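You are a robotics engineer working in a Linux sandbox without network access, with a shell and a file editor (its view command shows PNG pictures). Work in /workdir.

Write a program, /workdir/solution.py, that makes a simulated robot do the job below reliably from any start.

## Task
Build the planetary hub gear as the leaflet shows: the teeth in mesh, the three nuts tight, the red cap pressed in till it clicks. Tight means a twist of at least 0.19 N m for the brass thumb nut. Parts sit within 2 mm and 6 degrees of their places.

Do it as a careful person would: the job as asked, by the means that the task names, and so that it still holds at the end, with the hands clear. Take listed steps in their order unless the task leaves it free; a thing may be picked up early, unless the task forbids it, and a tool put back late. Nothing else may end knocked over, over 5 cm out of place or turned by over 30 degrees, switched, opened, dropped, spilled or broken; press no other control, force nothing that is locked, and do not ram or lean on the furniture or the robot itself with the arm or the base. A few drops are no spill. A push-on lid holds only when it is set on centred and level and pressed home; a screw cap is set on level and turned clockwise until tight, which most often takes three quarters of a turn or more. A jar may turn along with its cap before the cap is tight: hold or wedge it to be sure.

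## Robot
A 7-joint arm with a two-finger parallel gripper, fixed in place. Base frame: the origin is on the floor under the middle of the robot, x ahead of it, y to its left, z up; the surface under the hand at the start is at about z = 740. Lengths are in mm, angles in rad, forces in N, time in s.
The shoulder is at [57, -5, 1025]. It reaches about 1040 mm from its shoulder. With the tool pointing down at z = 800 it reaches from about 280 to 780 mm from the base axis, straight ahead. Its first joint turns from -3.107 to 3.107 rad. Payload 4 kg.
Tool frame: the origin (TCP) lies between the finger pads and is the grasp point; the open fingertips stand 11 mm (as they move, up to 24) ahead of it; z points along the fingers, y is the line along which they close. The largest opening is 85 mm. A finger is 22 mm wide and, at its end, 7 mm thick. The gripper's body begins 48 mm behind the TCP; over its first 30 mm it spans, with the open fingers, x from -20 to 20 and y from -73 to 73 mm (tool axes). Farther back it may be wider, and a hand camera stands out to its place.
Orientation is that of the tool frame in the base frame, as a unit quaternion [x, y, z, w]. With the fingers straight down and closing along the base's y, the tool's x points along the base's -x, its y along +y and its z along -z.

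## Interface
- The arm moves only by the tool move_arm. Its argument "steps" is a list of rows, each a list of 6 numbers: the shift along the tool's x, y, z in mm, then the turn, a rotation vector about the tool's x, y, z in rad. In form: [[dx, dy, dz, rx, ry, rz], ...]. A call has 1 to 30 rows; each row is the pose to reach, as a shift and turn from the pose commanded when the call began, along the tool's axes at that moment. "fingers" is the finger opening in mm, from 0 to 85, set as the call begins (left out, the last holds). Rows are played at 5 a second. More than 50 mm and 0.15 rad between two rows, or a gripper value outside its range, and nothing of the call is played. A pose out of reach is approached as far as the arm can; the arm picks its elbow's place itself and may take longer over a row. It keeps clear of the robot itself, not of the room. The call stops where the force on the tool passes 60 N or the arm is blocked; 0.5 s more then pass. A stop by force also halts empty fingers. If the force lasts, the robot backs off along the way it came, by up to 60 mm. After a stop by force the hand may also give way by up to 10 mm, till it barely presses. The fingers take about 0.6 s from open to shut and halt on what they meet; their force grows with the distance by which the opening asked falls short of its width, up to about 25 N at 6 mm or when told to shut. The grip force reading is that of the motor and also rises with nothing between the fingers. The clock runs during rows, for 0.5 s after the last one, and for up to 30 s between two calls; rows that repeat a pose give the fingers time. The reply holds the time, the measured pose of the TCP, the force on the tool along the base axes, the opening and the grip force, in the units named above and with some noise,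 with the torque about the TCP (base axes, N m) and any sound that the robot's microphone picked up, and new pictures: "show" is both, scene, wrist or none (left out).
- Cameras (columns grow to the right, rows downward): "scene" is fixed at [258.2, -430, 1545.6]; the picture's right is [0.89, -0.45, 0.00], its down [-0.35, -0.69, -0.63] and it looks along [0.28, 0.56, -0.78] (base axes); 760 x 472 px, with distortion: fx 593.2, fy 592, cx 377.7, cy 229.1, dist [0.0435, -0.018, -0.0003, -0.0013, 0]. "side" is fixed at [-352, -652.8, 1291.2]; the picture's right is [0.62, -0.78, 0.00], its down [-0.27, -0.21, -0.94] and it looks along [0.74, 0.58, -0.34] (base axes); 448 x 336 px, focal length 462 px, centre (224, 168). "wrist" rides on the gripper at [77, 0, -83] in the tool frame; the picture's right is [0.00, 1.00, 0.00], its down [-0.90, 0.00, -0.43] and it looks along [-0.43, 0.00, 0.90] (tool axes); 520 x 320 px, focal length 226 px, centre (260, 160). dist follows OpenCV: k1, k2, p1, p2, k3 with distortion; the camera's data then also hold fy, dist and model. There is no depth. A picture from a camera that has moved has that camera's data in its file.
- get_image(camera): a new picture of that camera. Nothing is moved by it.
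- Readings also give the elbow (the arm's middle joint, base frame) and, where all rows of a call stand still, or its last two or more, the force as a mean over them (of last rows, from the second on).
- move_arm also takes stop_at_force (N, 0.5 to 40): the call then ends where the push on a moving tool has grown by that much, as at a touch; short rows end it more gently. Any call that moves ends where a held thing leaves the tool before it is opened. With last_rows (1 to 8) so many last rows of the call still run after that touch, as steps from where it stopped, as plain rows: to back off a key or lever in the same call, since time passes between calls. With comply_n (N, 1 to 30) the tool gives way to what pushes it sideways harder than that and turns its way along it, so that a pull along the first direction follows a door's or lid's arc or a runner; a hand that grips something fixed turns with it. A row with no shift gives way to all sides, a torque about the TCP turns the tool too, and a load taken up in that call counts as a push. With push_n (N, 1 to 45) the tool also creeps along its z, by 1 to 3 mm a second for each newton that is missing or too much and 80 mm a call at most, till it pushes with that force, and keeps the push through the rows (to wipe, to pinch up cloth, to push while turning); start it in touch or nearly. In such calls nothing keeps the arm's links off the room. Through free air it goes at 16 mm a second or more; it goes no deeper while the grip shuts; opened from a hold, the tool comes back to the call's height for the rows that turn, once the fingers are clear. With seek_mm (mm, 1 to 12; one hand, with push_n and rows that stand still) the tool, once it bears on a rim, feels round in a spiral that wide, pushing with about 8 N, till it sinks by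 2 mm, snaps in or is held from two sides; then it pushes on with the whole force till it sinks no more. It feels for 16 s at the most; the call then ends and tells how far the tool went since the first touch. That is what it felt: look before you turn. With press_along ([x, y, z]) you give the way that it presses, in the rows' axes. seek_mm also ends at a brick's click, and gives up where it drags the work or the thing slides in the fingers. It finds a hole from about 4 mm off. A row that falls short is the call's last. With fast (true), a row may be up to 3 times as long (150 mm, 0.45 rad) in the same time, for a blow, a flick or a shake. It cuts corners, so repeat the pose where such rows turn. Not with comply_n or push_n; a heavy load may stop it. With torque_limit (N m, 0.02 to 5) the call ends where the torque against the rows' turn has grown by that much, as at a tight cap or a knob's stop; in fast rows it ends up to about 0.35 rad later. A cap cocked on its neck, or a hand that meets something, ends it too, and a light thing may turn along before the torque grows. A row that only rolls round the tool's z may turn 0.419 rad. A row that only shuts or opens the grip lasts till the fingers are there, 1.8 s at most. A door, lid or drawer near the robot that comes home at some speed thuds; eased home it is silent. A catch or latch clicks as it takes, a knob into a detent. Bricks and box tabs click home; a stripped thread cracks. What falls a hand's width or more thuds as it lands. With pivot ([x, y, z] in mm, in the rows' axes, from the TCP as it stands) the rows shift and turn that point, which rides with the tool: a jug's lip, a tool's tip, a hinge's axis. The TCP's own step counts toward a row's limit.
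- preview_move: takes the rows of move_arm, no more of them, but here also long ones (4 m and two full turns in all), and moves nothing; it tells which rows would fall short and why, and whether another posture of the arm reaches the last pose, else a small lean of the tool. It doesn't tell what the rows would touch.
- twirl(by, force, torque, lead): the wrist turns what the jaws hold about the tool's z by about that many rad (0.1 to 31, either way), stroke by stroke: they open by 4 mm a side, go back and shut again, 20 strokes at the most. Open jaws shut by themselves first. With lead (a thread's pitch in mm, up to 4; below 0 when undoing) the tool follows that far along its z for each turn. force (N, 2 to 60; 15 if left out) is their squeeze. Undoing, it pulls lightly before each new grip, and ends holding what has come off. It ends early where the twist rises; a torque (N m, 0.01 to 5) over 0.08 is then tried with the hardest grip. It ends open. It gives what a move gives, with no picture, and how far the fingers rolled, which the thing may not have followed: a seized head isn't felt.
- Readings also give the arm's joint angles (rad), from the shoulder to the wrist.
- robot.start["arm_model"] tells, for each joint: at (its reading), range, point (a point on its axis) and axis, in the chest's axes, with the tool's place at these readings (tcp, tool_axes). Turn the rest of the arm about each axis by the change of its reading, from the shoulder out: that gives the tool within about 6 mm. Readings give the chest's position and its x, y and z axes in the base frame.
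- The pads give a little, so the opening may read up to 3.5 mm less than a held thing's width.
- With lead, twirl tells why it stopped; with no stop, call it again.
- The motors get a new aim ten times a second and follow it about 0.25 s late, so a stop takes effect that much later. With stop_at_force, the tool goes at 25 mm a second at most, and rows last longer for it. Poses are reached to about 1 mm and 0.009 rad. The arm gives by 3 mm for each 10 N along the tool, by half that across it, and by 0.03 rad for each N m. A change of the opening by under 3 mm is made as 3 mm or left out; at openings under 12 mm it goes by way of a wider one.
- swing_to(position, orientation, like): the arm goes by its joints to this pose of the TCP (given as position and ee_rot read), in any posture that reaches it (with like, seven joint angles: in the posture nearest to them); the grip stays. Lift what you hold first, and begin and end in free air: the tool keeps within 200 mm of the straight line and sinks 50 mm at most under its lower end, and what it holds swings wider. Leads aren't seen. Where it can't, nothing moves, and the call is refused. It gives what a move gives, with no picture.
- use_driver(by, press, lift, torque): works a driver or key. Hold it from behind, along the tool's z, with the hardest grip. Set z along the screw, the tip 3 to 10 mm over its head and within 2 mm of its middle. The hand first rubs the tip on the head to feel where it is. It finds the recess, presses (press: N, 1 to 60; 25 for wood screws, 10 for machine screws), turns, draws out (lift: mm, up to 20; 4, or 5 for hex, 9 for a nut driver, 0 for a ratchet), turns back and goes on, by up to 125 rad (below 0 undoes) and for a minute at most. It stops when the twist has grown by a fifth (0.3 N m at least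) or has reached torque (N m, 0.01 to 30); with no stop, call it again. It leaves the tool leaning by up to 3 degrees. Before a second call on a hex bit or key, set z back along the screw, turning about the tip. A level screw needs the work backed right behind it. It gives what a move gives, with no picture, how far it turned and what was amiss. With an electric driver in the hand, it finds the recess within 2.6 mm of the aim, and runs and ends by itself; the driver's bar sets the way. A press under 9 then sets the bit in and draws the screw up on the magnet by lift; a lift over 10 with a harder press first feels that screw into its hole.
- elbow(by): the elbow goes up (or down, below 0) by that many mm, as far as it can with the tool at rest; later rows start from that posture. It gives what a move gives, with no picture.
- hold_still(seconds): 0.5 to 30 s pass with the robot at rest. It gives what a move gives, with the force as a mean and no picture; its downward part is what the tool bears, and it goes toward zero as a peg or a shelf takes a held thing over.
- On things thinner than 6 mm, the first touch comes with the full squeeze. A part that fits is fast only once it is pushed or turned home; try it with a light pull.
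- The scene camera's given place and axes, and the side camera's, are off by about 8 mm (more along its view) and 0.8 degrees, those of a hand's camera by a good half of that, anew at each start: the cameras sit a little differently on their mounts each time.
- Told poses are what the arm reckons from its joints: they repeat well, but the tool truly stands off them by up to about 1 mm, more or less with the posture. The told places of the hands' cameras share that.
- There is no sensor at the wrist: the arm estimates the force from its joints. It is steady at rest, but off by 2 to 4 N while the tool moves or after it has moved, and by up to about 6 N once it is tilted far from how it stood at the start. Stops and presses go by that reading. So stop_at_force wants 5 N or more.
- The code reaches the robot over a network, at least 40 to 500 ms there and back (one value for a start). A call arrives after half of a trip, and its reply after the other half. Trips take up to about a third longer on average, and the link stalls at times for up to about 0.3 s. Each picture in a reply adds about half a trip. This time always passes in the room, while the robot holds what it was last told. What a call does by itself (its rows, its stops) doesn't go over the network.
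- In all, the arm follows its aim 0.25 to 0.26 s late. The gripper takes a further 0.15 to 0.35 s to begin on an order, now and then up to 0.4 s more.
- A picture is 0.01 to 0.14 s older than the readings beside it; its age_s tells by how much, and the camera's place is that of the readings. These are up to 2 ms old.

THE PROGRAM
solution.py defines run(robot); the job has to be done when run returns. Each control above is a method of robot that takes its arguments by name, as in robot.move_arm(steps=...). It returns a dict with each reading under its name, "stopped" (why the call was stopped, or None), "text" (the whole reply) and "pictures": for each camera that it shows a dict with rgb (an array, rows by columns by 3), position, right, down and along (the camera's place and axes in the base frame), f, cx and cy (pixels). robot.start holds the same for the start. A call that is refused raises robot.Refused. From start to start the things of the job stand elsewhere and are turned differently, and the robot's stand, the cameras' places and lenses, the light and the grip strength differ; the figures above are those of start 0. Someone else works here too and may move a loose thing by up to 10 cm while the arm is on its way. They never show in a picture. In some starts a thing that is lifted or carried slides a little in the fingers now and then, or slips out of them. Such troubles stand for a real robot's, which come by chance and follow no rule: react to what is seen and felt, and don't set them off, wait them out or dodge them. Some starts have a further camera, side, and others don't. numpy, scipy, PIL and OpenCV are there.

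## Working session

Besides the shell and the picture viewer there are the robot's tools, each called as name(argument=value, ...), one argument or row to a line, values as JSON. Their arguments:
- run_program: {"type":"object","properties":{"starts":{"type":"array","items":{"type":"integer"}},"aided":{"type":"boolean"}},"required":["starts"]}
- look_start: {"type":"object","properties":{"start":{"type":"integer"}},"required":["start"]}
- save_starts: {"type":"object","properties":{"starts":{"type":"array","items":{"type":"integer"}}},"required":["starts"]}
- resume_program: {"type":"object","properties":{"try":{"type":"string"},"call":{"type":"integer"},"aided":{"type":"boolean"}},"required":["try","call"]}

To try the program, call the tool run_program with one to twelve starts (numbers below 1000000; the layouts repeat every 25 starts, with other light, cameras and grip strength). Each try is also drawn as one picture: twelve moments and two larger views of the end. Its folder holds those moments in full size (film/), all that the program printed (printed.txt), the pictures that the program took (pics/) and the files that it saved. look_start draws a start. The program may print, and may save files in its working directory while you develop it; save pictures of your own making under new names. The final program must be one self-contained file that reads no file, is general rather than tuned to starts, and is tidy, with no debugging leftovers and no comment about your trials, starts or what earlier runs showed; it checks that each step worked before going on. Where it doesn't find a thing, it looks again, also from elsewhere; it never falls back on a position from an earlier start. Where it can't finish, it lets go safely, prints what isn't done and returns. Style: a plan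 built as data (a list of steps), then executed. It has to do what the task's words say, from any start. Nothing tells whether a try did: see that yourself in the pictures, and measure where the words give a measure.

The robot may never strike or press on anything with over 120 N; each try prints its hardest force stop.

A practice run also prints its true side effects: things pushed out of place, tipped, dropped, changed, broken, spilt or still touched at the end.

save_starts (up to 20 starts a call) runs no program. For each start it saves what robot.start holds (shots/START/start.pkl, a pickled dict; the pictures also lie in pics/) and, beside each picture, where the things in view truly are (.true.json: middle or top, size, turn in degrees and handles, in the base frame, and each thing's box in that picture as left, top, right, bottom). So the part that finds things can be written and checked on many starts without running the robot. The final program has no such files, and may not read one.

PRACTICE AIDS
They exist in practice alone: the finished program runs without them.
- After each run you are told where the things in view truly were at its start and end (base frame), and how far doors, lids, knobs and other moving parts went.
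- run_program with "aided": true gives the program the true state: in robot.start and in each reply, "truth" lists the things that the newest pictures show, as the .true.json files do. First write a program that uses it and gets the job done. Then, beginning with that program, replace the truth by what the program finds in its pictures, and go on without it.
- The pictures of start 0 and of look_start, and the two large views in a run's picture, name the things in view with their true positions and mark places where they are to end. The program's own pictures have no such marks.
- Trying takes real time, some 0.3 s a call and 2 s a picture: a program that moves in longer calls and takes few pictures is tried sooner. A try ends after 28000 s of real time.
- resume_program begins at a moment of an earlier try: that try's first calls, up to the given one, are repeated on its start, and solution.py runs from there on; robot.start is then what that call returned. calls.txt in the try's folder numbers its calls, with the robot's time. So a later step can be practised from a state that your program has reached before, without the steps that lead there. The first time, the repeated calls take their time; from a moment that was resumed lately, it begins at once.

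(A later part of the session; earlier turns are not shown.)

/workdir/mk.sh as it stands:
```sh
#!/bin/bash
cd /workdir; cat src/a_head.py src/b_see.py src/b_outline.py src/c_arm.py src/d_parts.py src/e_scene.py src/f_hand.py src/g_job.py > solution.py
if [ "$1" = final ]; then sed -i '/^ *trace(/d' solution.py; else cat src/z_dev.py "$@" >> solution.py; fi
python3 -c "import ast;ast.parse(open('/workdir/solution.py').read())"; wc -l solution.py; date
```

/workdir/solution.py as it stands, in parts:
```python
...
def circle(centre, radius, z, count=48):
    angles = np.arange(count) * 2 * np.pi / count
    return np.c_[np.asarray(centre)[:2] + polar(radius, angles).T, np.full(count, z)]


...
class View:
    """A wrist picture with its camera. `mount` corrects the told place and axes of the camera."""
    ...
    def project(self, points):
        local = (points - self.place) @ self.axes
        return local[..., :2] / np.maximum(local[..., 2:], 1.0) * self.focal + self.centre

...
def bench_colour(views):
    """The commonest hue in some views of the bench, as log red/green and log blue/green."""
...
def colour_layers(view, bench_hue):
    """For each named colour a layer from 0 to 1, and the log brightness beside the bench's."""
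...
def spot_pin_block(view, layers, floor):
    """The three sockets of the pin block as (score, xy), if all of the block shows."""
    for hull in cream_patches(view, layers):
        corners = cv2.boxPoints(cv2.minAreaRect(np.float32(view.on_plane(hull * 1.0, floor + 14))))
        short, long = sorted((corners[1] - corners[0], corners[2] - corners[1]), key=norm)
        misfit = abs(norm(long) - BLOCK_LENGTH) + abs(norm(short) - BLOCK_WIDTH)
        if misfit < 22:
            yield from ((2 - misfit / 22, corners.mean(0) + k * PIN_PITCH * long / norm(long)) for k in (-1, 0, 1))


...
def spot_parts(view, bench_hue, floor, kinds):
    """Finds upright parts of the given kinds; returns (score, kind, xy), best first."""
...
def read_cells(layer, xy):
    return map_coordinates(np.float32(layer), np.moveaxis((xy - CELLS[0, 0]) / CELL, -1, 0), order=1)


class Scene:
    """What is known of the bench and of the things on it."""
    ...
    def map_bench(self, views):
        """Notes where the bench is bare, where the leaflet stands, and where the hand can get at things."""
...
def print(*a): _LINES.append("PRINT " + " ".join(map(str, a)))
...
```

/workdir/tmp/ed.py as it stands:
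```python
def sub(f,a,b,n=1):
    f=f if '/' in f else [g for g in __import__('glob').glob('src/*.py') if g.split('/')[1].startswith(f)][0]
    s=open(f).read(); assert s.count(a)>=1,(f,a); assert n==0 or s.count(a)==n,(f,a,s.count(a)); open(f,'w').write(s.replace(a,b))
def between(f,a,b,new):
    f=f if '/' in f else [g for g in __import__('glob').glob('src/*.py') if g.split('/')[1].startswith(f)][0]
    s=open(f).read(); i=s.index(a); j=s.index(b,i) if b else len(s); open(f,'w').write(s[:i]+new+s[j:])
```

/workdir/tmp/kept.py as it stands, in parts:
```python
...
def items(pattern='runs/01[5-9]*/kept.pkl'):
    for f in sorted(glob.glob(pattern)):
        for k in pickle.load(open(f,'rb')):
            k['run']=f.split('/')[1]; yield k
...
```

run_program(
  starts=[300,301,302,303,304,305,306,307,308,309,310,311],
  aided=true,
)

```text
start 300: the program ran to its end; ended at 68 s after 38 calls; force stops 0; side effects: hg carrier is still touched; picture: runs/032_start300/film.png
truly, at the start (base frame, mm): planet carrier middle [511.0, 132.0, 768.0], turned -166.0 degrees; black ring gear middle [698.0, 246.0, 749.0], turned 121.0 degrees; planet pin middle [528.0, 345.0, 766.0], turned -94.0 degrees; planet gear middle [641.0, -91.0, 752.0], turned 18.0 degrees; planet pin middle [526.0, 301.0, 766.0], turned -94.0 degrees; planet gear middle [396.0, -101.0, 752.0], turned 76.0 degrees; planet pin middle [523.0, 258.0, 766.0], turned -94.0 degrees; planet gear middle [749.0, 79.0, 752.0], turned -56.0 degrees; bronze thrust washer middle [552.0, -5.0, 756.0], turned -97.0 degrees; bronze thrust washer middle [547.0, -51.0, 756.0], turned -97.0 degrees; bronze thrust washer middle [541.0, -96.0, 756.0], turned -97.0 degrees; bronze thrust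 washer middle [535.0, -142.0, 756.0], turned -97.0 degrees; sun gear middle [460.0, -47.0, 752.0], turned -65.0 degrees; blue carrier cover middle [538.0, 534.0, 749.0], turned 93.0 degrees; brass thumb nut middle [366.0, 42.0, 751.0], turned -156.0 degrees; brass thumb nut middle [611.0, -243.0, 751.0], turned -176.0 degrees
truly, at the end (base frame, mm): planet carrier middle [511.0, 132.0, 768.0], turned -166.0 degrees; black ring gear middle [698.0, 246.0, 749.0], turned 121.0 degrees; planet pin middle [528.0, 345.0, 766.0], turned -94.0 degrees; planet gear middle [641.0, -91.0, 752.0], turned 18.0 degrees; planet pin middle [526.0, 301.0, 766.0], turned -94.0 degrees; planet gear middle [396.0, -101.0, 752.0], turned 76.0 degrees; planet pin middle [523.0, 258.0, 766.0], turned -94.0 degrees; planet gear middle [749.0, 79.0, 752.0], turned -56.0 degrees; bronze thrust washer middle [552.0, -5.0, 756.0], turned -97.0 degrees; bronze thrust washer middle [547.0, -51.0, 756.0], turned -97.0 degrees; bronze thrust washer middle [541.0, -96.0, 756.0], turned -97.0 degrees; bronze thrust washer middle [535.0, -142.0, 756.0], turned -97.0 degrees; sun gear middle [460.0, -47.0, 752.0], turned -65.0 degrees; blue carrier cover middle [538.0, 534.0, 749.0], turned 93.0 degrees; brass thumb nut middle [366.0, 42.0, 751.0], turned -156.0 degrees; brass thumb nut middle [611.0, -243.0, 751.0], turned -176.0 degrees
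hue [-0.06  0.07] leaflet 158 830.0 17 ['FALSE nut@[ 697. -117.]', 'FALSE cap@[ 758. -102.]']
[] 0 troubles [38] stock washer1.9@542,-96 nut1.8@366,42 sun2.3@460,-47 washer1.9@553,-5 washe

start 301: the program ran to its end; ended at 65 s after 38 calls; force stops 0; side effects: hg carrier is still touched; picture: runs/032_start301/film.png
truly, at the start (base frame, mm): planet carrier middle [658.0, 232.0, 768.0], turned 34.0 degrees; black ring gear middle [721.0, 420.0, 749.0], turned -90.0 degrees; planet pin middle [545.0, 467.0, 766.0], turned -75.0 degrees; planet gear middle [656.0, -33.0, 752.0], turned 15.0 degrees; planet pin middle [556.0, 425.0, 766.0], turned -75.0 degrees; planet gear middle [592.0, 45.0, 752.0], turned -96.0 degrees; planet pin middle [567.0, 382.0, 766.0], turned -75.0 degrees; planet gear middle [758.0, -23.0, 752.0], turned 170.0 degrees; bronze thrust washer middle [525.0, 86.0, 756.0], turned -90.0 degrees; bronze thrust washer middle [525.0, 40.0, 756.0], turned -90.0 degrees; bronze thrust washer middle [525.0, -6.0, 756.0], turned -90.0 degrees; bronze thrust washer middle [525.0, -52.0, 756.0], turned -90.0 degrees; sun gear middle [688.0, 58.0, 752.0], turned 153.0 degrees; blue carrier cover middle [544.0, 623.0, 749.0], turned -58.0 degrees; brass thumb nut middle [488.0, 218.0, 751.0], turned 48.0 degrees; brass thumb nut middle [421.0, 136.0, 751.0], turned -109.0 degrees
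truly, at the end (base frame, mm): planet carrier middle [658.0, 232.0, 768.0], turned 34.0 degrees; black ring gear middle [721.0, 420.0, 749.0], turned -90.0 degrees; planet pin middle [545.0, 467.0, 766.0], turned -75.0 degrees; planet gear middle [656.0, -33.0, 752.0], turned 15.0 degrees; planet pin middle [556.0, 425.0, 766.0], turned -75.0 degrees; planet gear middle [592.0, 45.0, 752.0], turned -96.0 degrees; planet pin middle [567.0, 382.0, 766.0], turned -75.0 degrees; planet gear middle [758.0, -23.0, 752.0], turned 170.0 degrees; bronze thrust washer middle [525.0, 86.0, 756.0], turned -90.0 degrees; bronze thrust washer middle [525.0, 40.0, 756.0], turned -90.0 degrees; bronze thrust washer middle [525.0, -6.0, 756.0], turned -90.0 degrees; bronze thrust washer middle [525.0, -52.0, 756.0], turned -90.0 degrees; sun gear middle [688.0, 58.0, 752.0], turned 153.0 degrees; blue carrier cover middle [544.0, 623.0, 749.0], turned -58.0 degrees; brass thumb nut middle [488.0, 218.0, 751.0], turned 48.0 degrees; brass thumb nut middle [421.0, 136.0, 751.0], turned -109.0 degrees
hue [-0.06  0.07] leaflet 168 830.0 17 ['FALSE nut@[423. -24.]', 'FALSE cap@[ 687. -172.]']
[] 0 troubles [38] stock nut2.2@489,217 nut2.3@421,136 nut2.2@423,-24 washer2.0@526,-52 washer

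start 302: the program ran to its end; ended at 68 s after 38 calls; force stops 0; side effects: hg carrier is still touched; picture: runs/032_start302/film.png
truly, at the start (base frame, mm): planet carrier middle [454.0, 164.0, 768.0], turned 16.0 degrees; black ring gear middle [740.0, 342.0, 749.0], turned 128.0 degrees; planet pin middle [556.0, 394.0, 766.0], turned -119.0 degrees; planet gear middle [761.0, -45.0, 752.0], turned -129.0 degrees; planet pin middle [534.0, 355.0, 766.0], turned -119.0 degrees; planet gear middle [646.0, 78.0, 752.0], turned -174.0 degrees; planet pin middle [513.0, 317.0, 766.0], turned -119.0 degrees; planet gear middle [678.0, -159.0, 752.0], turned -177.0 degrees; bronze thrust washer middle [609.0, 9.0, 756.0], turned -100.0 degrees; bronze thrust washer middle [601.0, -36.0, 756.0], turned -100.0 degrees; bronze thrust washer middle [592.0, -82.0, 756.0], turned -100.0 degrees; bronze thrust washer middle [584.0, -127.0, 756.0], turned -100.0 degrees; sun gear middle [723.0, 159.0, 752.0], turned -146.0 degrees; blue carrier cover middle [693.0, 539.0, 749.0], turned 86.0 degrees; brass thumb nut middle [521.0, -76.0, 751.0], turned 81.0 degrees; brass thumb nut middle [514.0, -139.0, 751.0], turned -96.0 degrees
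truly, at the end (base frame, mm): planet carrier middle [454.0, 164.0, 768.0], turned 16.0 degrees; black ring gear middle [740.0, 342.0, 749.0], turned 128.0 degrees; planet pin middle [556.0, 394.0, 766.0], turned -119.0 degrees; planet gear middle [761.0, -45.0, 752.0], turned -129.0 degrees; planet pin middle [534.0, 355.0, 766.0], turned -119.0 degrees; planet gear middle [646.0, 78.0, 752.0], turned -174.0 degrees; planet pin middle [513.0, 317.0, 766.0], turned -119.0 degrees; planet gear middle [678.0, -159.0, 752.0], turned -177.0 degrees; bronze thrust washer middle [609.0, 9.0, 756.0], turned -100.0 degrees; bronze thrust washer middle [601.0, -36.0, 756.0], turned -100.0 degrees; bronze thrust washer middle [592.0, -82.0, 756.0], turned -100.0 degrees; bronze thrust washer middle [584.0, -127.0, 756.0], turned -100.0 degrees; sun gear middle [723.0, 159.0, 752.0], turned -146.0 degrees; blue carrier cover middle [693.0, 539.0, 749.0], turned 86.0 degrees; brass thumb nut middle [521.0, -76.0, 751.0], turned 81.0 degrees; brass thumb nut middle [514.0, -139.0, 751.0], turned -96.0 degrees
hue [-0.12  0.05] leaflet 149 870.0 17 ['FALSE nut@[ 624. -228.]', 'FALSE cap@[ 745. -233.]']
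[] 0 troubles [38] stock planet1.8@647,78 nut1.9@522,-76 nut1.8@515,-138 cap2.0@745,-233 washe

start 303: the program ran to its end; ended at 66 s after 38 calls; force stops 0; side effects: hg carrier is still touched; picture: runs/032_start303/film.png
truly, at the start (base frame, mm): planet carrier middle [663.0, 237.0, 768.0], turned 99.0 degrees; black ring gear middle [654.0, 412.0, 749.0], turned -78.0 degrees; planet pin middle [487.0, 359.0, 766.0], turned -76.0 degrees; planet gear middle [774.0, 81.0, 752.0], turned -102.0 degrees; planet pin middle [498.0, 316.0, 766.0], turned -76.0 degrees; planet gear middle [681.0, 68.0, 752.0], turned -48.0 degrees; planet pin middle [509.0, 273.0, 766.0], turned -76.0 degrees; planet gear middle [705.0, -201.0, 752.0], turned -101.0 degrees; bronze thrust washer middle [492.0, 120.0, 756.0], turned -100.0 degrees; bronze thrust washer middle [485.0, 75.0, 756.0], turned -100.0 degrees; bronze thrust washer middle [477.0, 30.0, 756.0], turned -100.0 degrees; bronze thrust washer middle [470.0, -16.0, 756.0], turned -100.0 degrees; sun gear middle [687.0, -112.0, 752.0], turned 1.0 degrees; blue carrier cover middle [459.0, 621.0, 749.0], turned -132.0 degrees; brass thumb nut middle [635.0, -20.0, 751.0], turned 128.0 degrees; brass thumb nut middle [501.0, 209.0, 751.0], turned -125.0 degrees
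truly, at the end (base frame, mm): planet carrier middle [663.0, 237.0, 768.0], turned 99.0 degrees; black ring gear middle [654.0, 412.0, 749.0], turned -78.0 degrees; planet pin middle [487.0, 359.0, 766.0], turned -76.0 degrees; planet gear middle [774.0, 81.0, 752.0], turned -102.0 degrees; planet pin middle [498.0, 316.0, 766.0], turned -76.0 degrees; planet gear middle [681.0, 68.0, 752.0], turned -48.0 degrees; planet pin middle [509.0, 273.0, 766.0], turned -76.0 degrees; planet gear middle [705.0, -201.0, 752.0], turned -101.0 degrees; bronze thrust washer middle [492.0, 120.0, 756.0], turned -100.0 degrees; bronze thrust washer middle [485.0, 75.0, 756.0], turned -100.0 degrees; bronze thrust washer middle [477.0, 30.0, 756.0], turned -100.0 degrees; bronze thrust washer middle [470.0, -16.0, 756.0], turned -100.0 degrees; sun gear middle [687.0, -112.0, 752.0], turned 1.0 degrees; blue carrier cover middle [459.0, 621.0, 749.0], turned -132.0 degrees; brass thumb nut middle [635.0, -20.0, 751.0], turned 128.0 degrees; brass thumb nut middle [501.0, 209.0, 751.0], turned -125.0 degrees
hue [-0.09  0.05] leaflet 186 810.0 19 ['FALSE pin@[891. 120.]', 'FALSE pin@[786. 241.]', 'FALSE nut@[757.  13.]', 'FALSE cap@[ 572. -113.]']
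[] 0 troubles [38] stock nut2.2@501,210 washer2.0@485,75 cap2.0@572,-113 washer1.8@478,30 wash

start 304: the program ran to its end; ended at 81 s after 38 calls; force stops 0; side effects: hg carrier is still touched; picture: runs/032_start304/film.png
truly, at the start (base frame, mm): planet carrier middle [602.0, 274.0, 768.0], turned -88.0 degrees; black ring gear middle [645.0, 515.0, 749.0], turned 91.0 degrees; planet pin middle [489.0, 507.0, 766.0], turned -61.0 degrees; planet gear middle [334.0, 81.0, 752.0], turned -107.0 degrees; planet pin middle [511.0, 468.0, 766.0], turned -61.0 degrees; planet gear middle [631.0, 401.0, 752.0], turned -179.0 degrees; planet pin middle [532.0, 430.0, 766.0], turned -61.0 degrees; planet gear middle [755.0, 0.0, 752.0], turned 126.0 degrees; bronze thrust washer middle [520.0, 156.0, 756.0], turned -84.0 degrees; bronze thrust washer middle [525.0, 110.0, 756.0], turned -84.0 degrees; bronze thrust washer middle [529.0, 65.0, 756.0], turned -84.0 degrees; bronze thrust washer middle [533.0, 19.0, 756.0], turned -84.0 degrees; sun gear middle [607.0, 13.0, 752.0], turned 59.0 degrees; blue carrier cover middle [703.0, 678.0, 749.0], turned -160.0 degrees; brass thumb nut middle [715.0, -71.0, 751.0], turned -41.0 degrees; brass thumb nut middle [452.0, 23.0, 751.0], turned -10.0 degrees
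truly, at the end (base frame, mm): planet carrier middle [602.0, 274.0, 768.0], turned -88.0 degrees; black ring gear middle [645.0, 515.0, 749.0], turned 91.0 degrees; planet pin middle [489.0, 507.0, 766.0], turned -61.0 degrees; planet gear middle [334.0, 81.0, 752.0], turned -107.0 degrees; planet pin middle [511.0, 468.0, 766.0], turned -61.0 degrees; planet gear middle [631.0, 401.0, 752.0], turned -179.0 degrees; planet pin middle [532.0, 430.0, 766.0], turned -61.0 degrees; planet gear middle [755.0, 0.0, 752.0], turned 126.0 degrees; bronze thrust washer middle [520.0, 156.0, 756.0], turned -84.0 degrees; bronze thrust washer middle [525.0, 110.0, 756.0], turned -84.0 degrees; bronze thrust washer middle [529.0, 65.0, 756.0], turned -84.0 degrees; bronze thrust washer middle [533.0, 19.0, 756.0], turned -84.0 degrees; sun gear middle [607.0, 13.0, 752.0], turned 59.0 degrees; blue carrier cover middle [703.0, 678.0, 749.0], turned -160.0 degrees; brass thumb nut middle [715.0, -71.0, 751.0], turned -41.0 degrees; brass thumb nut middle [452.0, 23.0, 751.0], turned -10.0 degrees
hue [-0.08  0.  ] leaflet 159 830.0 17 ['FALSE nut@[737. 149.]', 'FALSE cap@[551. -74.]', 'MISS ring@[645. 515.]', 'FALSE ring@[644. 502.]']
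[] 0 troubles [38] stock planet2.1@334,81 nut2.2@452,24 washer2.0@525,111 washer2.0@529,66 cap

start 305: the program ran to its end; ended at 67 s after 38 calls; force stops 0; side effects: hg carrier is still touched; picture: runs/032_start305/film.png
truly, at the start (base frame, mm): planet carrier middle [609.0, 121.0, 768.0], turned 83.0 degrees; black ring gear middle [647.0, 284.0, 749.0], turned -90.0 degrees; planet pin middle [425.0, 270.0, 766.0], turned -56.0 degrees; planet gear middle [643.0, -66.0, 752.0], turned -157.0 degrees; planet pin middle [450.0, 233.0, 766.0], turned -56.0 degrees; planet gear middle [463.0, 68.0, 752.0], turned 84.0 degrees; planet pin middle [474.0, 197.0, 766.0], turned -56.0 degrees; planet gear middle [391.0, -215.0, 752.0], turned -2.0 degrees; bronze thrust washer middle [469.0, -10.0, 756.0], turned -95.0 degrees; bronze thrust washer middle [465.0, -56.0, 756.0], turned -95.0 degrees; bronze thrust washer middle [461.0, -102.0, 756.0], turned -95.0 degrees; bronze thrust washer middle [457.0, -148.0, 756.0], turned -95.0 degrees; sun gear middle [821.0, -143.0, 752.0], turned 110.0 degrees; blue carrier cover middle [755.0, 435.0, 749.0], turned -42.0 degrees; brass thumb nut middle [619.0, -125.0, 751.0], turned -159.0 degrees; brass thumb nut middle [736.0, -170.0, 751.0], turned -74.0 degrees
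truly, at the end (base frame, mm): planet carrier middle [609.0, 121.0, 768.0], turned 83.0 degrees; black ring gear middle [647.0, 284.0, 749.0], turned -90.0 degrees; planet pin middle [425.0, 270.0, 766.0], turned -56.0 degrees; planet gear middle [643.0, -66.0, 752.0], turned -157.0 degrees; planet pin middle [450.0, 233.0, 766.0], turned -56.0 degrees; planet gear middle [463.0, 68.0, 752.0], turned 84.0 degrees; planet pin middle [474.0, 197.0, 766.0], turned -56.0 degrees; planet gear middle [391.0, -215.0, 752.0], turned -2.0 degrees; bronze thrust washer middle [469.0, -10.0, 756.0], turned -95.0 degrees; bronze thrust washer middle [465.0, -56.0, 756.0], turned -95.0 degrees; bronze thrust washer middle [461.0, -102.0, 756.0], turned -95.0 degrees; bronze thrust washer middle [457.0, -148.0, 756.0], turned -95.0 degrees; sun gear middle [821.0, -143.0, 752.0], turned 110.0 degrees; blue carrier cover middle [755.0, 435.0, 749.0], turned -42.0 degrees; brass thumb nut middle [619.0, -125.0, 751.0], turned -159.0 degrees; brass thumb nut middle [736.0, -170.0, 751.0], turned -74.0 degrees
hue [-0.07  0.01] leaflet 141 790.0 16 ['FALSE cap@[ 544. -273.]']
[] 0 troubles [38] stock planet2.0@463,69 pin1.8@425,270 pin1.8@450,234 pin1.8@475,197 washer1

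start 306: the program ran to its end; ended at 73 s after 38 calls; force stops 0; side effects: hg carrier is still touched; picture: runs/032_start306/film.png
truly, at the start (base frame, mm): planet carrier middle [612.0, 189.0, 768.0], turned -85.0 degrees; black ring gear middle [677.0, 356.0, 749.0], turned 102.0 degrees; planet pin middle [486.0, 318.0, 766.0], turned -113.0 degrees; planet gear middle [746.0, 11.0, 752.0], turned -38.0 degrees; planet pin middle [468.0, 277.0, 766.0], turned -113.0 degrees; planet gear middle [581.0, -187.0, 752.0], turned 123.0 degrees; planet pin middle [451.0, 237.0, 766.0], turned -113.0 degrees; planet gear middle [386.0, 164.0, 752.0], turned 11.0 degrees; bronze thrust washer middle [476.0, 49.0, 756.0], turned -84.0 degrees; bronze thrust washer middle [480.0, 4.0, 756.0], turned -84.0 degrees; bronze thrust washer middle [485.0, -42.0, 756.0], turned -84.0 degrees; bronze thrust washer middle [489.0, -88.0, 756.0], turned -84.0 degrees; sun gear middle [695.0, -111.0, 752.0], turned -32.0 degrees; blue carrier cover middle [571.0, 649.0, 749.0], turned 103.0 degrees; brass thumb nut middle [720.0, 239.0, 751.0], turned 180.0 degrees; brass thumb nut middle [663.0, 36.0, 751.0], turned -77.0 degrees
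truly, at the end (base frame, mm): planet carrier middle [612.0, 189.0, 768.0], turned -85.0 degrees; black ring gear middle [677.0, 356.0, 749.0], turned 102.0 degrees; planet pin middle [486.0, 318.0, 766.0], turned -113.0 degrees; planet gear middle [746.0, 11.0, 752.0], turned -38.0 degrees; planet pin middle [468.0, 277.0, 766.0], turned -113.0 degrees; planet gear middle [581.0, -187.0, 752.0], turned 123.0 degrees; planet pin middle [451.0, 237.0, 766.0], turned -113.0 degrees; planet gear middle [386.0, 164.0, 752.0], turned 11.0 degrees; bronze thrust washer middle [476.0, 49.0, 756.0], turned -84.0 degrees; bronze thrust washer middle [480.0, 4.0, 756.0], turned -84.0 degrees; bronze thrust washer middle [485.0, -42.0, 756.0], turned -84.0 degrees; bronze thrust washer middle [489.0, -88.0, 756.0], turned -84.0 degrees; sun gear middle [695.0, -111.0, 752.0], turned -32.0 degrees; blue carrier cover middle [571.0, 649.0, 749.0], turned 103.0 degrees; brass thumb nut middle [720.0, 239.0, 751.0], turned 180.0 degrees; brass thumb nut middle [663.0, 36.0, 751.0], turned -77.0 degrees
hue [-0.09  0.02] leaflet 159 810.0 17 ['FALSE nut@[ 827. -107.]', 'FALSE cap@[398. -63.]']
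[] 0 troubles [38] stock washer2.0@481,4 washer2.0@476,50 cap2.0@398,-63 washer1.9@485,-42 was

start 307: the program ran to its end; ended at 73 s after 38 calls; force stops 0; side effects: hg carrier is still touched; picture: runs/032_start307/film.png
truly, at the start (base frame, mm): planet carrier middle [663.0, 339.0, 768.0], turned -90.0 degrees; black ring gear middle [730.0, 518.0, 749.0], turned 105.0 degrees; planet pin middle [540.0, 562.0, 766.0], turned -78.0 degrees; planet gear middle [672.0, 1.0, 752.0], turned -81.0 degrees; planet pin middle [550.0, 519.0, 766.0], turned -78.0 degrees; planet gear middle [791.0, 173.0, 752.0], turned 29.0 degrees; planet pin middle [559.0, 476.0, 766.0], turned -78.0 degrees; planet gear middle [683.0, 220.0, 752.0], turned 80.0 degrees; bronze thrust washer middle [554.0, 211.0, 756.0], turned -90.0 degrees; bronze thrust washer middle [554.0, 165.0, 756.0], turned -90.0 degrees; bronze thrust washer middle [554.0, 119.0, 756.0], turned -90.0 degrees; bronze thrust washer middle [554.0, 73.0, 756.0], turned -90.0 degrees; sun gear middle [784.0, 2.0, 752.0], turned -135.0 degrees; blue carrier cover middle [554.0, 684.0, 749.0], turned 66.0 degrees; brass thumb nut middle [472.0, 359.0, 751.0], turned -175.0 degrees; brass thumb nut middle [526.0, 396.0, 751.0], turned -55.0 degrees
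truly, at the end (base frame, mm): planet carrier middle [663.0, 339.0, 768.0], turned -90.0 degrees; black ring gear middle [730.0, 518.0, 749.0], turned 105.0 degrees; planet pin middle [540.0, 562.0, 766.0], turned -78.0 degrees; planet gear middle [672.0, 1.0, 752.0], turned -81.0 degrees; planet pin middle [550.0, 519.0, 766.0], turned -78.0 degrees; planet gear middle [791.0, 173.0, 752.0], turned 29.0 degrees; planet pin middle [559.0, 476.0, 766.0], turned -78.0 degrees; planet gear middle [683.0, 220.0, 752.0], turned 80.0 degrees; bronze thrust washer middle [554.0, 211.0, 756.0], turned -90.0 degrees; bronze thrust washer middle [554.0, 165.0, 756.0], turned -90.0 degrees; bronze thrust washer middle [554.0, 119.0, 756.0], turned -90.0 degrees; bronze thrust washer middle [554.0, 73.0, 756.0], turned -90.0 degrees; sun gear middle [784.0, 2.0, 752.0], turned -135.0 degrees; blue carrier cover middle [554.0, 684.0, 749.0], turned 66.0 degrees; brass thumb nut middle [472.0, 359.0, 751.0], turned -175.0 degrees; brass thumb nut middle [526.0, 396.0, 751.0], turned -55.0 degrees
hue [-0.08  0.06] leaflet 163 870.0 17 ['FALSE nut@[602. -99.]', 'FALSE cap@[714. 143.]', 'MISS ring@[730. 518.]', 'FALSE ring@[729. 506.]']
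[] 0 troubles [38] stock washer1.8@555,73 washer1.7@555,118 cap2.0@714,143 washer2.0@554,211 p

start 308: the program ran to its end; ended at 67 s after 38 calls; force stops 0; side effects: hg carrier is still touched; picture: runs/032_start308/film.png
truly, at the start (base frame, mm): planet carrier middle [582.0, 243.0, 768.0], turned -92.0 degrees; black ring gear middle [677.0, 430.0, 749.0], turned 1.0 degrees; planet pin middle [406.0, 408.0, 766.0], turned -57.0 degrees; planet gear middle [649.0, -69.0, 752.0], turned 155.0 degrees; planet pin middle [430.0, 371.0, 766.0], turned -57.0 degrees; planet gear middle [652.0, 41.0, 752.0], turned -148.0 degrees; planet pin middle [453.0, 334.0, 766.0], turned -57.0 degrees; planet gear middle [777.0, 25.0, 752.0], turned -171.0 degrees; bronze thrust washer middle [572.0, 121.0, 756.0], turned -103.0 degrees; bronze thrust washer middle [562.0, 76.0, 756.0], turned -103.0 degrees; bronze thrust washer middle [552.0, 31.0, 756.0], turned -103.0 degrees; bronze thrust washer middle [541.0, -14.0, 756.0], turned -103.0 degrees; sun gear middle [650.0, -182.0, 752.0], turned -10.0 degrees; blue carrier cover middle [404.0, 519.0, 749.0], turned -73.0 degrees; brass thumb nut middle [745.0, 205.0, 751.0], turned -161.0 degrees; brass thumb nut middle [441.0, 232.0, 751.0], turned -36.0 degrees
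truly, at the end (base frame, mm): planet carrier middle [582.0, 243.0, 768.0], turned -92.0 degrees; black ring gear middle [677.0, 430.0, 749.0], turned 1.0 degrees; planet pin middle [406.0, 408.0, 766.0], turned -57.0 degrees; planet gear middle [649.0, -69.0, 752.0], turned 155.0 degrees; planet pin middle [430.0, 371.0, 766.0], turned -57.0 degrees; planet gear middle [652.0, 41.0, 752.0], turned -148.0 degrees; planet pin middle [453.0, 334.0, 766.0], turned -57.0 degrees; planet gear middle [777.0, 25.0, 752.0], turned -171.0 degrees; bronze thrust washer middle [572.0, 121.0, 756.0], turned -103.0 degrees; bronze thrust washer middle [562.0, 76.0, 756.0], turned -103.0 degrees; bronze thrust washer middle [552.0, 31.0, 756.0], turned -103.0 degrees; bronze thrust washer middle [541.0, -14.0, 756.0], turned -103.0 degrees; sun gear middle [650.0, -182.0, 752.0], turned -10.0 degrees; blue carrier cover middle [404.0, 519.0, 749.0], turned -73.0 degrees; brass thumb nut middle [745.0, 205.0, 751.0], turned -161.0 degrees; brass thumb nut middle [441.0, 232.0, 751.0], turned -36.0 degrees
hue [-0.13  0.08] leaflet 170 830.0 17 ['FALSE nut@[ 845. -158.]', 'FALSE cap@[713. -95.]']
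[] 0 troubles [38] stock nut2.3@442,233 washer1.8@551,32 washer1.7@541,-13 cap2.0@713,-95 plan

start 309: the program ran to its end; ended at 81 s after 38 calls; force stops 0; side effects: hg carrier is still touched; picture: runs/032_start309/film.png
truly, at the start (base frame, mm): planet carrier middle [575.0, 103.0, 768.0], turned -87.0 degrees; black ring gear middle [717.0, 341.0, 749.0], turned 159.0 degrees; planet pin middle [587.0, 320.0, 766.0], turned -102.0 degrees; planet gear middle [387.0, 90.0, 752.0], turned 168.0 degrees; planet pin middle [577.0, 277.0, 766.0], turned -102.0 degrees; planet gear middle [347.0, -107.0, 752.0], turned 111.0 degrees; planet pin middle [568.0, 234.0, 766.0], turned -102.0 degrees; planet gear middle [335.0, -17.0, 752.0], turned -180.0 degrees; bronze thrust washer middle [547.0, -50.0, 756.0], turned -86.0 degrees; bronze thrust washer middle [550.0, -95.0, 756.0], turned -86.0 degrees; bronze thrust washer middle [554.0, -141.0, 756.0], turned -86.0 degrees; bronze thrust washer middle [557.0, -187.0, 756.0], turned -86.0 degrees; sun gear middle [653.0, -239.0, 752.0], turned 100.0 degrees; blue carrier cover middle [665.0, 550.0, 749.0], turned 49.0 degrees; brass thumb nut middle [721.0, 82.0, 751.0], turned -130.0 degrees; brass thumb nut middle [768.0, -94.0, 751.0], turned 19.0 degrees
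truly, at the end (base frame, mm): planet carrier middle [575.0, 103.0, 768.0], turned -87.0 degrees; black ring gear middle [717.0, 341.0, 749.0], turned 159.0 degrees; planet pin middle [587.0, 320.0, 766.0], turned -102.0 degrees; planet gear middle [387.0, 90.0, 752.0], turned 168.0 degrees; planet pin middle [577.0, 277.0, 766.0], turned -102.0 degrees; planet gear middle [347.0, -107.0, 752.0], turned 111.0 degrees; planet pin middle [568.0, 234.0, 766.0], turned -102.0 degrees; planet gear middle [335.0, -17.0, 752.0], turned -180.0 degrees; bronze thrust washer middle [547.0, -50.0, 756.0], turned -86.0 degrees; bronze thrust washer middle [550.0, -95.0, 756.0], turned -86.0 degrees; bronze thrust washer middle [554.0, -141.0, 756.0], turned -86.0 degrees; bronze thrust washer middle [557.0, -187.0, 756.0], turned -86.0 degrees; sun gear middle [653.0, -239.0, 752.0], turned 100.0 degrees; blue carrier cover middle [665.0, 550.0, 749.0], turned 49.0 degrees; brass thumb nut middle [721.0, 82.0, 751.0], turned -130.0 degrees; brass thumb nut middle [768.0, -94.0, 751.0], turned 19.0 degrees
hue [-0.08  0.05] leaflet 169 830.0 17 ['FALSE nut@[747. 178.]', 'FALSE cap@[ 672. -129.]']
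[] 0 troubles [38] stock planet1.8@387,90 planet1.8@335,-18 washer2.0@547,-50 washer2.0@551,-9

start 310: the program ran to its end; ended at 67 s after 38 calls; force stops 0; side effects: hg carrier is still touched; picture: runs/032_start310/film.png
truly, at the start (base frame, mm): planet carrier middle [591.0, 172.0, 768.0], turned 180.0 degrees; black ring gear middle [687.0, 434.0, 749.0], turned 165.0 degrees; planet pin middle [471.0, 382.0, 766.0], turned -82.0 degrees; planet gear middle [551.0, -207.0, 752.0], turned -34.0 degrees; planet pin middle [477.0, 338.0, 766.0], turned -82.0 degrees; planet gear middle [866.0, -128.0, 752.0], turned -63.0 degrees; planet pin middle [484.0, 295.0, 766.0], turned -82.0 degrees; planet gear middle [628.0, 13.0, 752.0], turned 5.0 degrees; bronze thrust washer middle [499.0, 30.0, 756.0], turned -80.0 degrees; bronze thrust washer middle [507.0, -15.0, 756.0], turned -80.0 degrees; bronze thrust washer middle [515.0, -61.0, 756.0], turned -80.0 degrees; bronze thrust washer middle [524.0, -106.0, 756.0], turned -80.0 degrees; sun gear middle [652.0, -133.0, 752.0], turned -129.0 degrees; blue carrier cover middle [516.0, 590.0, 749.0], turned 142.0 degrees; brass thumb nut middle [354.0, -81.0, 751.0], turned 65.0 degrees; brass thumb nut middle [717.0, 308.0, 751.0], turned 90.0 degrees
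truly, at the end (base frame, mm): planet carrier middle [591.0, 172.0, 768.0], turned 180.0 degrees; black ring gear middle [687.0, 434.0, 749.0], turned 165.0 degrees; planet gear middle [551.0, -207.0, 752.0], turned -34.0 degrees; planet pin middle [477.0, 338.0, 766.0], turned -82.0 degrees; planet gear middle [866.0, -128.0, 752.0], turned -63.0 degrees; planet pin middle [484.0, 295.0, 766.0], turned -82.0 degrees; planet gear middle [628.0, 13.0, 752.0], turned 5.0 degrees; bronze thrust washer middle [499.0, 30.0, 756.0], turned -80.0 degrees; bronze thrust washer middle [507.0, -15.0, 756.0], turned -80.0 degrees; bronze thrust washer middle [515.0, -61.0, 756.0], turned -80.0 degrees; bronze thrust washer middle [524.0, -106.0, 756.0], turned -80.0 degrees; sun gear middle [652.0, -133.0, 752.0], turned -129.0 degrees; blue carrier cover middle [516.0, 590.0, 749.0], turned 142.0 degrees; brass thumb nut middle [354.0, -81.0, 751.0], turned 65.0 degrees; brass thumb nut middle [717.0, 308.0, 751.0], turned 90.0 degrees; brass thumb nut middle [439.0, 216.0, 751.0], turned -93.0 degrees
hue [-0.11  0.07] leaflet 150 830.0 17 ['FALSE nut@[440. 215.]', 'FALSE cap@[ 643. -251.]']
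[] 0 troubles [38] stock washer2.1@508,-16 nut2.1@440,215 washer2.0@499,30 planet2.0@552,-208

start 311: the program ran to its end; ended at 72 s after 38 calls; force stops 0; side effects: hg carrier is still touched; picture: runs/032_start311/film.png
truly, at the start (base frame, mm): planet carrier middle [544.0, 213.0, 768.0], turned 175.0 degrees; black ring gear middle [711.0, 424.0, 749.0], turned -30.0 degrees; planet pin middle [444.0, 408.0, 766.0], turned -57.0 degrees; planet gear middle [631.0, 60.0, 752.0], turned -100.0 degrees; planet pin middle [468.0, 371.0, 766.0], turned -57.0 degrees; planet gear middle [497.0, -212.0, 752.0], turned 170.0 degrees; planet pin middle [492.0, 334.0, 766.0], turned -57.0 degrees; planet gear middle [582.0, -120.0, 752.0], turned 85.0 degrees; bronze thrust washer middle [536.0, 86.0, 756.0], turned -85.0 degrees; bronze thrust washer middle [540.0, 40.0, 756.0], turned -85.0 degrees; bronze thrust washer middle [544.0, -6.0, 756.0], turned -85.0 degrees; bronze thrust washer middle [549.0, -52.0, 756.0], turned -85.0 degrees; sun gear middle [877.0, -78.0, 752.0], turned 69.0 degrees; blue carrier cover middle [574.0, 622.0, 749.0], turned -107.0 degrees; brass thumb nut middle [382.0, 99.0, 751.0], turned -34.0 degrees; brass thumb nut middle [654.0, 147.0, 751.0], turned 17.0 degrees
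truly, at the end (base frame, mm): planet carrier middle [544.0, 213.0, 768.0], turned 175.0 degrees; black ring gear middle [711.0, 424.0, 749.0], turned -30.0 degrees; planet pin middle [444.0, 408.0, 766.0], turned -57.0 degrees; planet gear middle [631.0, 60.0, 752.0], turned -100.0 degrees; planet pin middle [468.0, 371.0, 766.0], turned -57.0 degrees; planet gear middle [497.0, -212.0, 752.0], turned 170.0 degrees; planet pin middle [492.0, 334.0, 766.0], turned -57.0 degrees; planet gear middle [582.0, -120.0, 752.0], turned 85.0 degrees; bronze thrust washer middle [536.0, 86.0, 756.0], turned -85.0 degrees; bronze thrust washer middle [540.0, 40.0, 756.0], turned -85.0 degrees; bronze thrust washer middle [544.0, -6.0, 756.0], turned -85.0 degrees; bronze thrust washer middle [549.0, -52.0, 756.0], turned -85.0 degrees; sun gear middle [877.0, -78.0, 752.0], turned 69.0 degrees; blue carrier cover middle [574.0, 622.0, 749.0], turned -107.0 degrees; brass thumb nut middle [382.0, 99.0, 751.0], turned -34.0 degrees; brass thumb nut middle [654.0, 147.0, 751.0], turned 17.0 degrees
hue [-0.04 -0.03] leaflet 154 830.0 17 ['FALSE nut@[691. 248.]', 'FALSE cap@[712.  44.]']
[] 0 troubles [38] stock nut2.1@381,99 planet2.0@497,-213 washer2.1@540,40 washer2.0@549,-52 w
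```

```bash
cd /workdir && grep stock runs/032_start303/trace.txt | tail -1 | tr ' ' '\n' | grep pin | tr '\n' ' '; echo; cat > tmp/pins303.py <<'E'
import sys,json,glob,os,numpy as np,cv2
sys.path.insert(0,'/workdir')
import solution as S
from PIL import Image
def load(f,rgb=True):
    d=json.load(open(f.replace('.png','.json')))
    if rgb: d['rgb']=np.array(Image.open(f).convert('RGB'))
    return d
tiles=[]
for run in sorted(glob.glob('/workdir/runs/0[23]*_start*')):
    if int(os.path.basename(run)[:3])<24: continue
    fs=sorted(glob.glob(run+'/pics/*_wrist.png'))[1:10]
    if len(fs)<9 or any(abs(load(f,0)['position'][2]-1070)>15 for f in fs): continue
    sc=S.Scene(); views=[S.View(load(f),np.zeros(6)) for f in fs]
    sc.map_bench(views)
    for v in views:
        L=S.colour_layers(v,sc.hue); r=list(S.spot_pin_block(v,L,740.))
        for k in range(0,len(r),3):
            xy=np.array([x for _,x in r[k:k+3]]); us=S.read_cells(sc.usable,xy); bare=S.read_cells(sc.bare,xy)
            if xy[1,0]>680 and us.max()>0:
                print(os.path.basename(run),round(r[k][0],2),xy.round().tolist(),us,bare)
                im=np.uint8(v.rgb).copy()
                for p in v.project(np.c_[xy,np.full(3,754.)]): cv2.circle(im,tuple(map(int,p)),4,(255,0,0),1)
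                tiles.append(im)
if tiles: Image.fromarray(np.hstack(tiles[:3])).save('/workdir/tmp/pins303.png')
E
python3 tmp/pins303.py; python3 - <<'E'
from PIL import Image, ImageDraw
import glob,os
M=Image.new('RGB',(5*312,3*192))
for r,s in enumerate((20,22,193)):
    fs=sorted(glob.glob(f'/workdir/runs/031_start{s}/pics/*_wrist.png'))
    import json
    fs=[f for f in fs if 38<int(os.path.basename(f)[:3])<110]
    low=[f for f in fs if json.load(open(f[:-3]+'json'))['position'][2]<1040][:5]
    for c,f in enumerate(low):
        im=Image.open(f).resize((312,192)); d=json.load(open(f[:-3]+'json'))
        ImageDraw.Draw(im).text((3,3),f"{s} #{os.path.basename(f)[:3]} {[round(x) for x in d['position']]}",fill=(255,255,0)); M.paste(im,(c*312,r*192))
M.save('/workdir/tmp/rings031.png')
E
```

```text
pin1.2@891,120 pin1.8@786,241 pin1.7@488,359 pin1.7@499,316 pin1.7@510,274 
024_start103 1.58 [[807.0, 149.0], [850.0, 137.0], [892.0, 124.0]] [0. 0. 1.] [0. 1. 1.]
024_start103 1.78 [[784.0, 242.0], [797.0, 200.0], [809.0, 157.0]] [1. 0. 0.] [1.      0.69021 0.     ]
024_start108 1.03 [[813.0, 150.0], [825.0, 108.0], [838.0, 65.0]] [1. 0. 0.] [1.         1.         0.49274904]
026_start103 1.27 [[806.0, 148.0], [848.0, 135.0], [890.0, 123.0]] [0. 0. 1.] [0. 1. 1.]
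026_start103 1.42 [[784.0, 240.0], [796.0, 198.0], [808.0, 156.0]] [1. 0. 0.] [1.         0.77680665 0.        ]
027_start127 1.66 [[860.0, 37.0], [872.0, 79.0], [884.0, 121.0]] [0.91101074 0.         0.        ] [1. 1. 0.]
027_start133 1.06 [[812.0, 158.0], [824.0, 116.0], [836.0, 74.0]] [0.61379397 0.         0.        ] [1. 1. 0.]
028_start141 1.65 [[865.0, 36.0], [877.0, 78.0], [889.0, 120.0]] [1. 0. 0.] [1. 1. 0.]
028_start153 1.05 [[808.0, 143.0], [850.0, 131.0], [892.0, 118.0]] [0.         0.         0.31034392] [0.41671142 1.         1.        ]
029_start163 1.03 [[857.0, -29.0], [869.0, -72.0], [881.0, -114.0]] [1. 0. 0.] [1. 1. 0.]
030_start166 1.08 [[865.0, 42.0], [877.0, 85.0], [889.0, 127.0]] [1. 0. 0.] [1. 1. 0.]
031_start183 1.35 [[818.0, 145.0], [830.0, 102.0], [842.0, 60.0]] [0.03956404 0.         0.        ] [1.        0.9647339 0.       ]
032_start303 1.35 [[806.0, 149.0], [848.0, 137.0], [890.0, 125.0]] [0. 0. 1.] [0. 1. 1.]
032_start303 1.76 [[785.0, 238.0], [797.0, 196.0], [809.0, 153.0]] [1. 0. 0.] [1.        0.5942749 0.       ]
```

View /workdir/tmp/pins303.png

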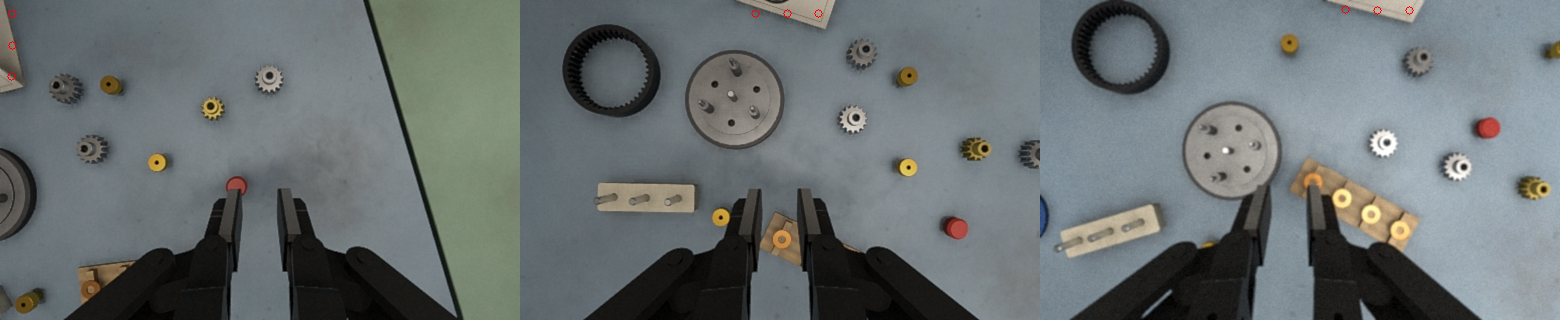

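View /workdir/tmp/rings031.png

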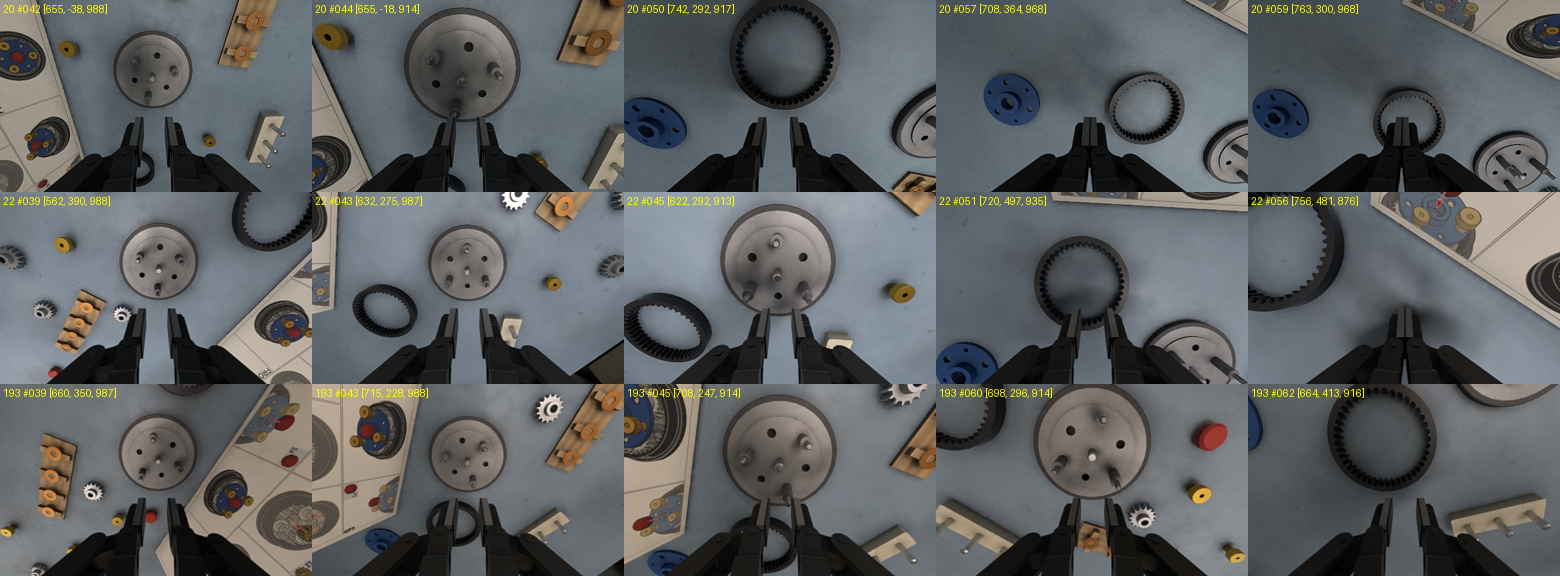

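```bash
cd /workdir && PYTHONPATH=$PYTHONPATH:tmp python3 - <<'E'
from ed import sub
sub('b_see','''        if misfit < 22:
''','''        if misfit < 22 and hull.min() > 0 and (hull.max(0) + 1 < view.open.shape[::-1]).all():
''')
E
./mk.sh final; cat > tmp/pinsall.py <<'E'
import sys,json,glob,os,numpy as np,cv2
sys.path.insert(0,'/workdir')
import solution as S, solution_final_v8 as O
from PIL import Image
from collections import Counter
def load(f,rgb=True):
    d=json.load(open(f.replace('.png','.json')))
    if rgb: d['rgb']=np.array(Image.open(f).convert('RGB'))
    return d
C=Counter()
for run in sorted(glob.glob('/workdir/runs/0[23]*_start*')):
    if int(os.path.basename(run)[:3])<24: continue
    fs=sorted(glob.glob(run+'/pics/*_wrist.png'))[1:10]
    if len(fs)<9 or any(abs(load(f,0)['position'][2]-1070)>15 for f in fs): continue
    views=[S.View(load(f),np.zeros(6)) for f in fs]; hue=S.bench_colour(views)
    cnt=np.zeros((2,2),int)
    for v in views:
        L=S.colour_layers(v,hue)
        for i,M in enumerate((O,S)):
            for _,xy in list(M.spot_pin_block(v,L,740.))[1::3]: cnt[i,int(xy[0]>720)]+=1
    C[cnt[1,0]]+=1
    if cnt[1,0]<2 or cnt[1,1]: print(os.path.basename(run),cnt.tolist())
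print(sorted(C.items()))
for s in (20,22,193):
    fs=sorted(glob.glob(f'/workdir/runs/031_start{s}/pics/*_wrist.png'))[1:]
    hue=S.bench_colour([S.View(load(f),np.zeros(6)) for f in fs[:9]]); out=[]
    for f in fs[9:32]:
        r=S.spot_parts(S.View(load(f),np.zeros(6)),hue,740.,['ring'])
        if r: out.append(f"#{os.path.basename(f)[:3]}:{r[0][2].round().astype(int).tolist()}")
    print(s,*out)
E
python3 tmp/pinsall.py
```

```text
1917 solution.py
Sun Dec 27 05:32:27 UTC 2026
024_start104 [[2, 0], [1, 0]]
024_start112 [[1, 0], [1, 0]]
027_start129 [[2, 0], [1, 0]]
028_start137 [[1, 0], [1, 0]]
029_start154 [[2, 0], [1, 0]]
030_start179 [[2, 0], [1, 0]]
031_start187 [[1, 0], [1, 0]]
031_start22 [[2, 0], [1, 0]]
031_start24 [[1, 1], [1, 0]]
032_start304 [[2, 0], [1, 0]]
[(np.int64(1), 10), (np.int64(2), 64), (np.int64(3), 10), (np.int64(4), 6)]
20 #050:[711, 286] #062:[665, 245] #069:[662, 245] #077:[664, 248]
22 #043:[694, 500] #045:[693, 499] #051:[594, 477] #062:[715, 602] #064:[715, 601] #067:[716, 597] #072:[714, 601] #074:[715, 600] #077:[714, 602] #082:[714, 597] #102:[330, 348]
193 #031:[661, 446] #043:[651, 437] #067:[691, 510] #074:[680, 519] #076:[679, 519] #078:[681, 515] #085:[680, 519] #088:[609, 451] #093:[679, 520] #109:[361, 513]
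```

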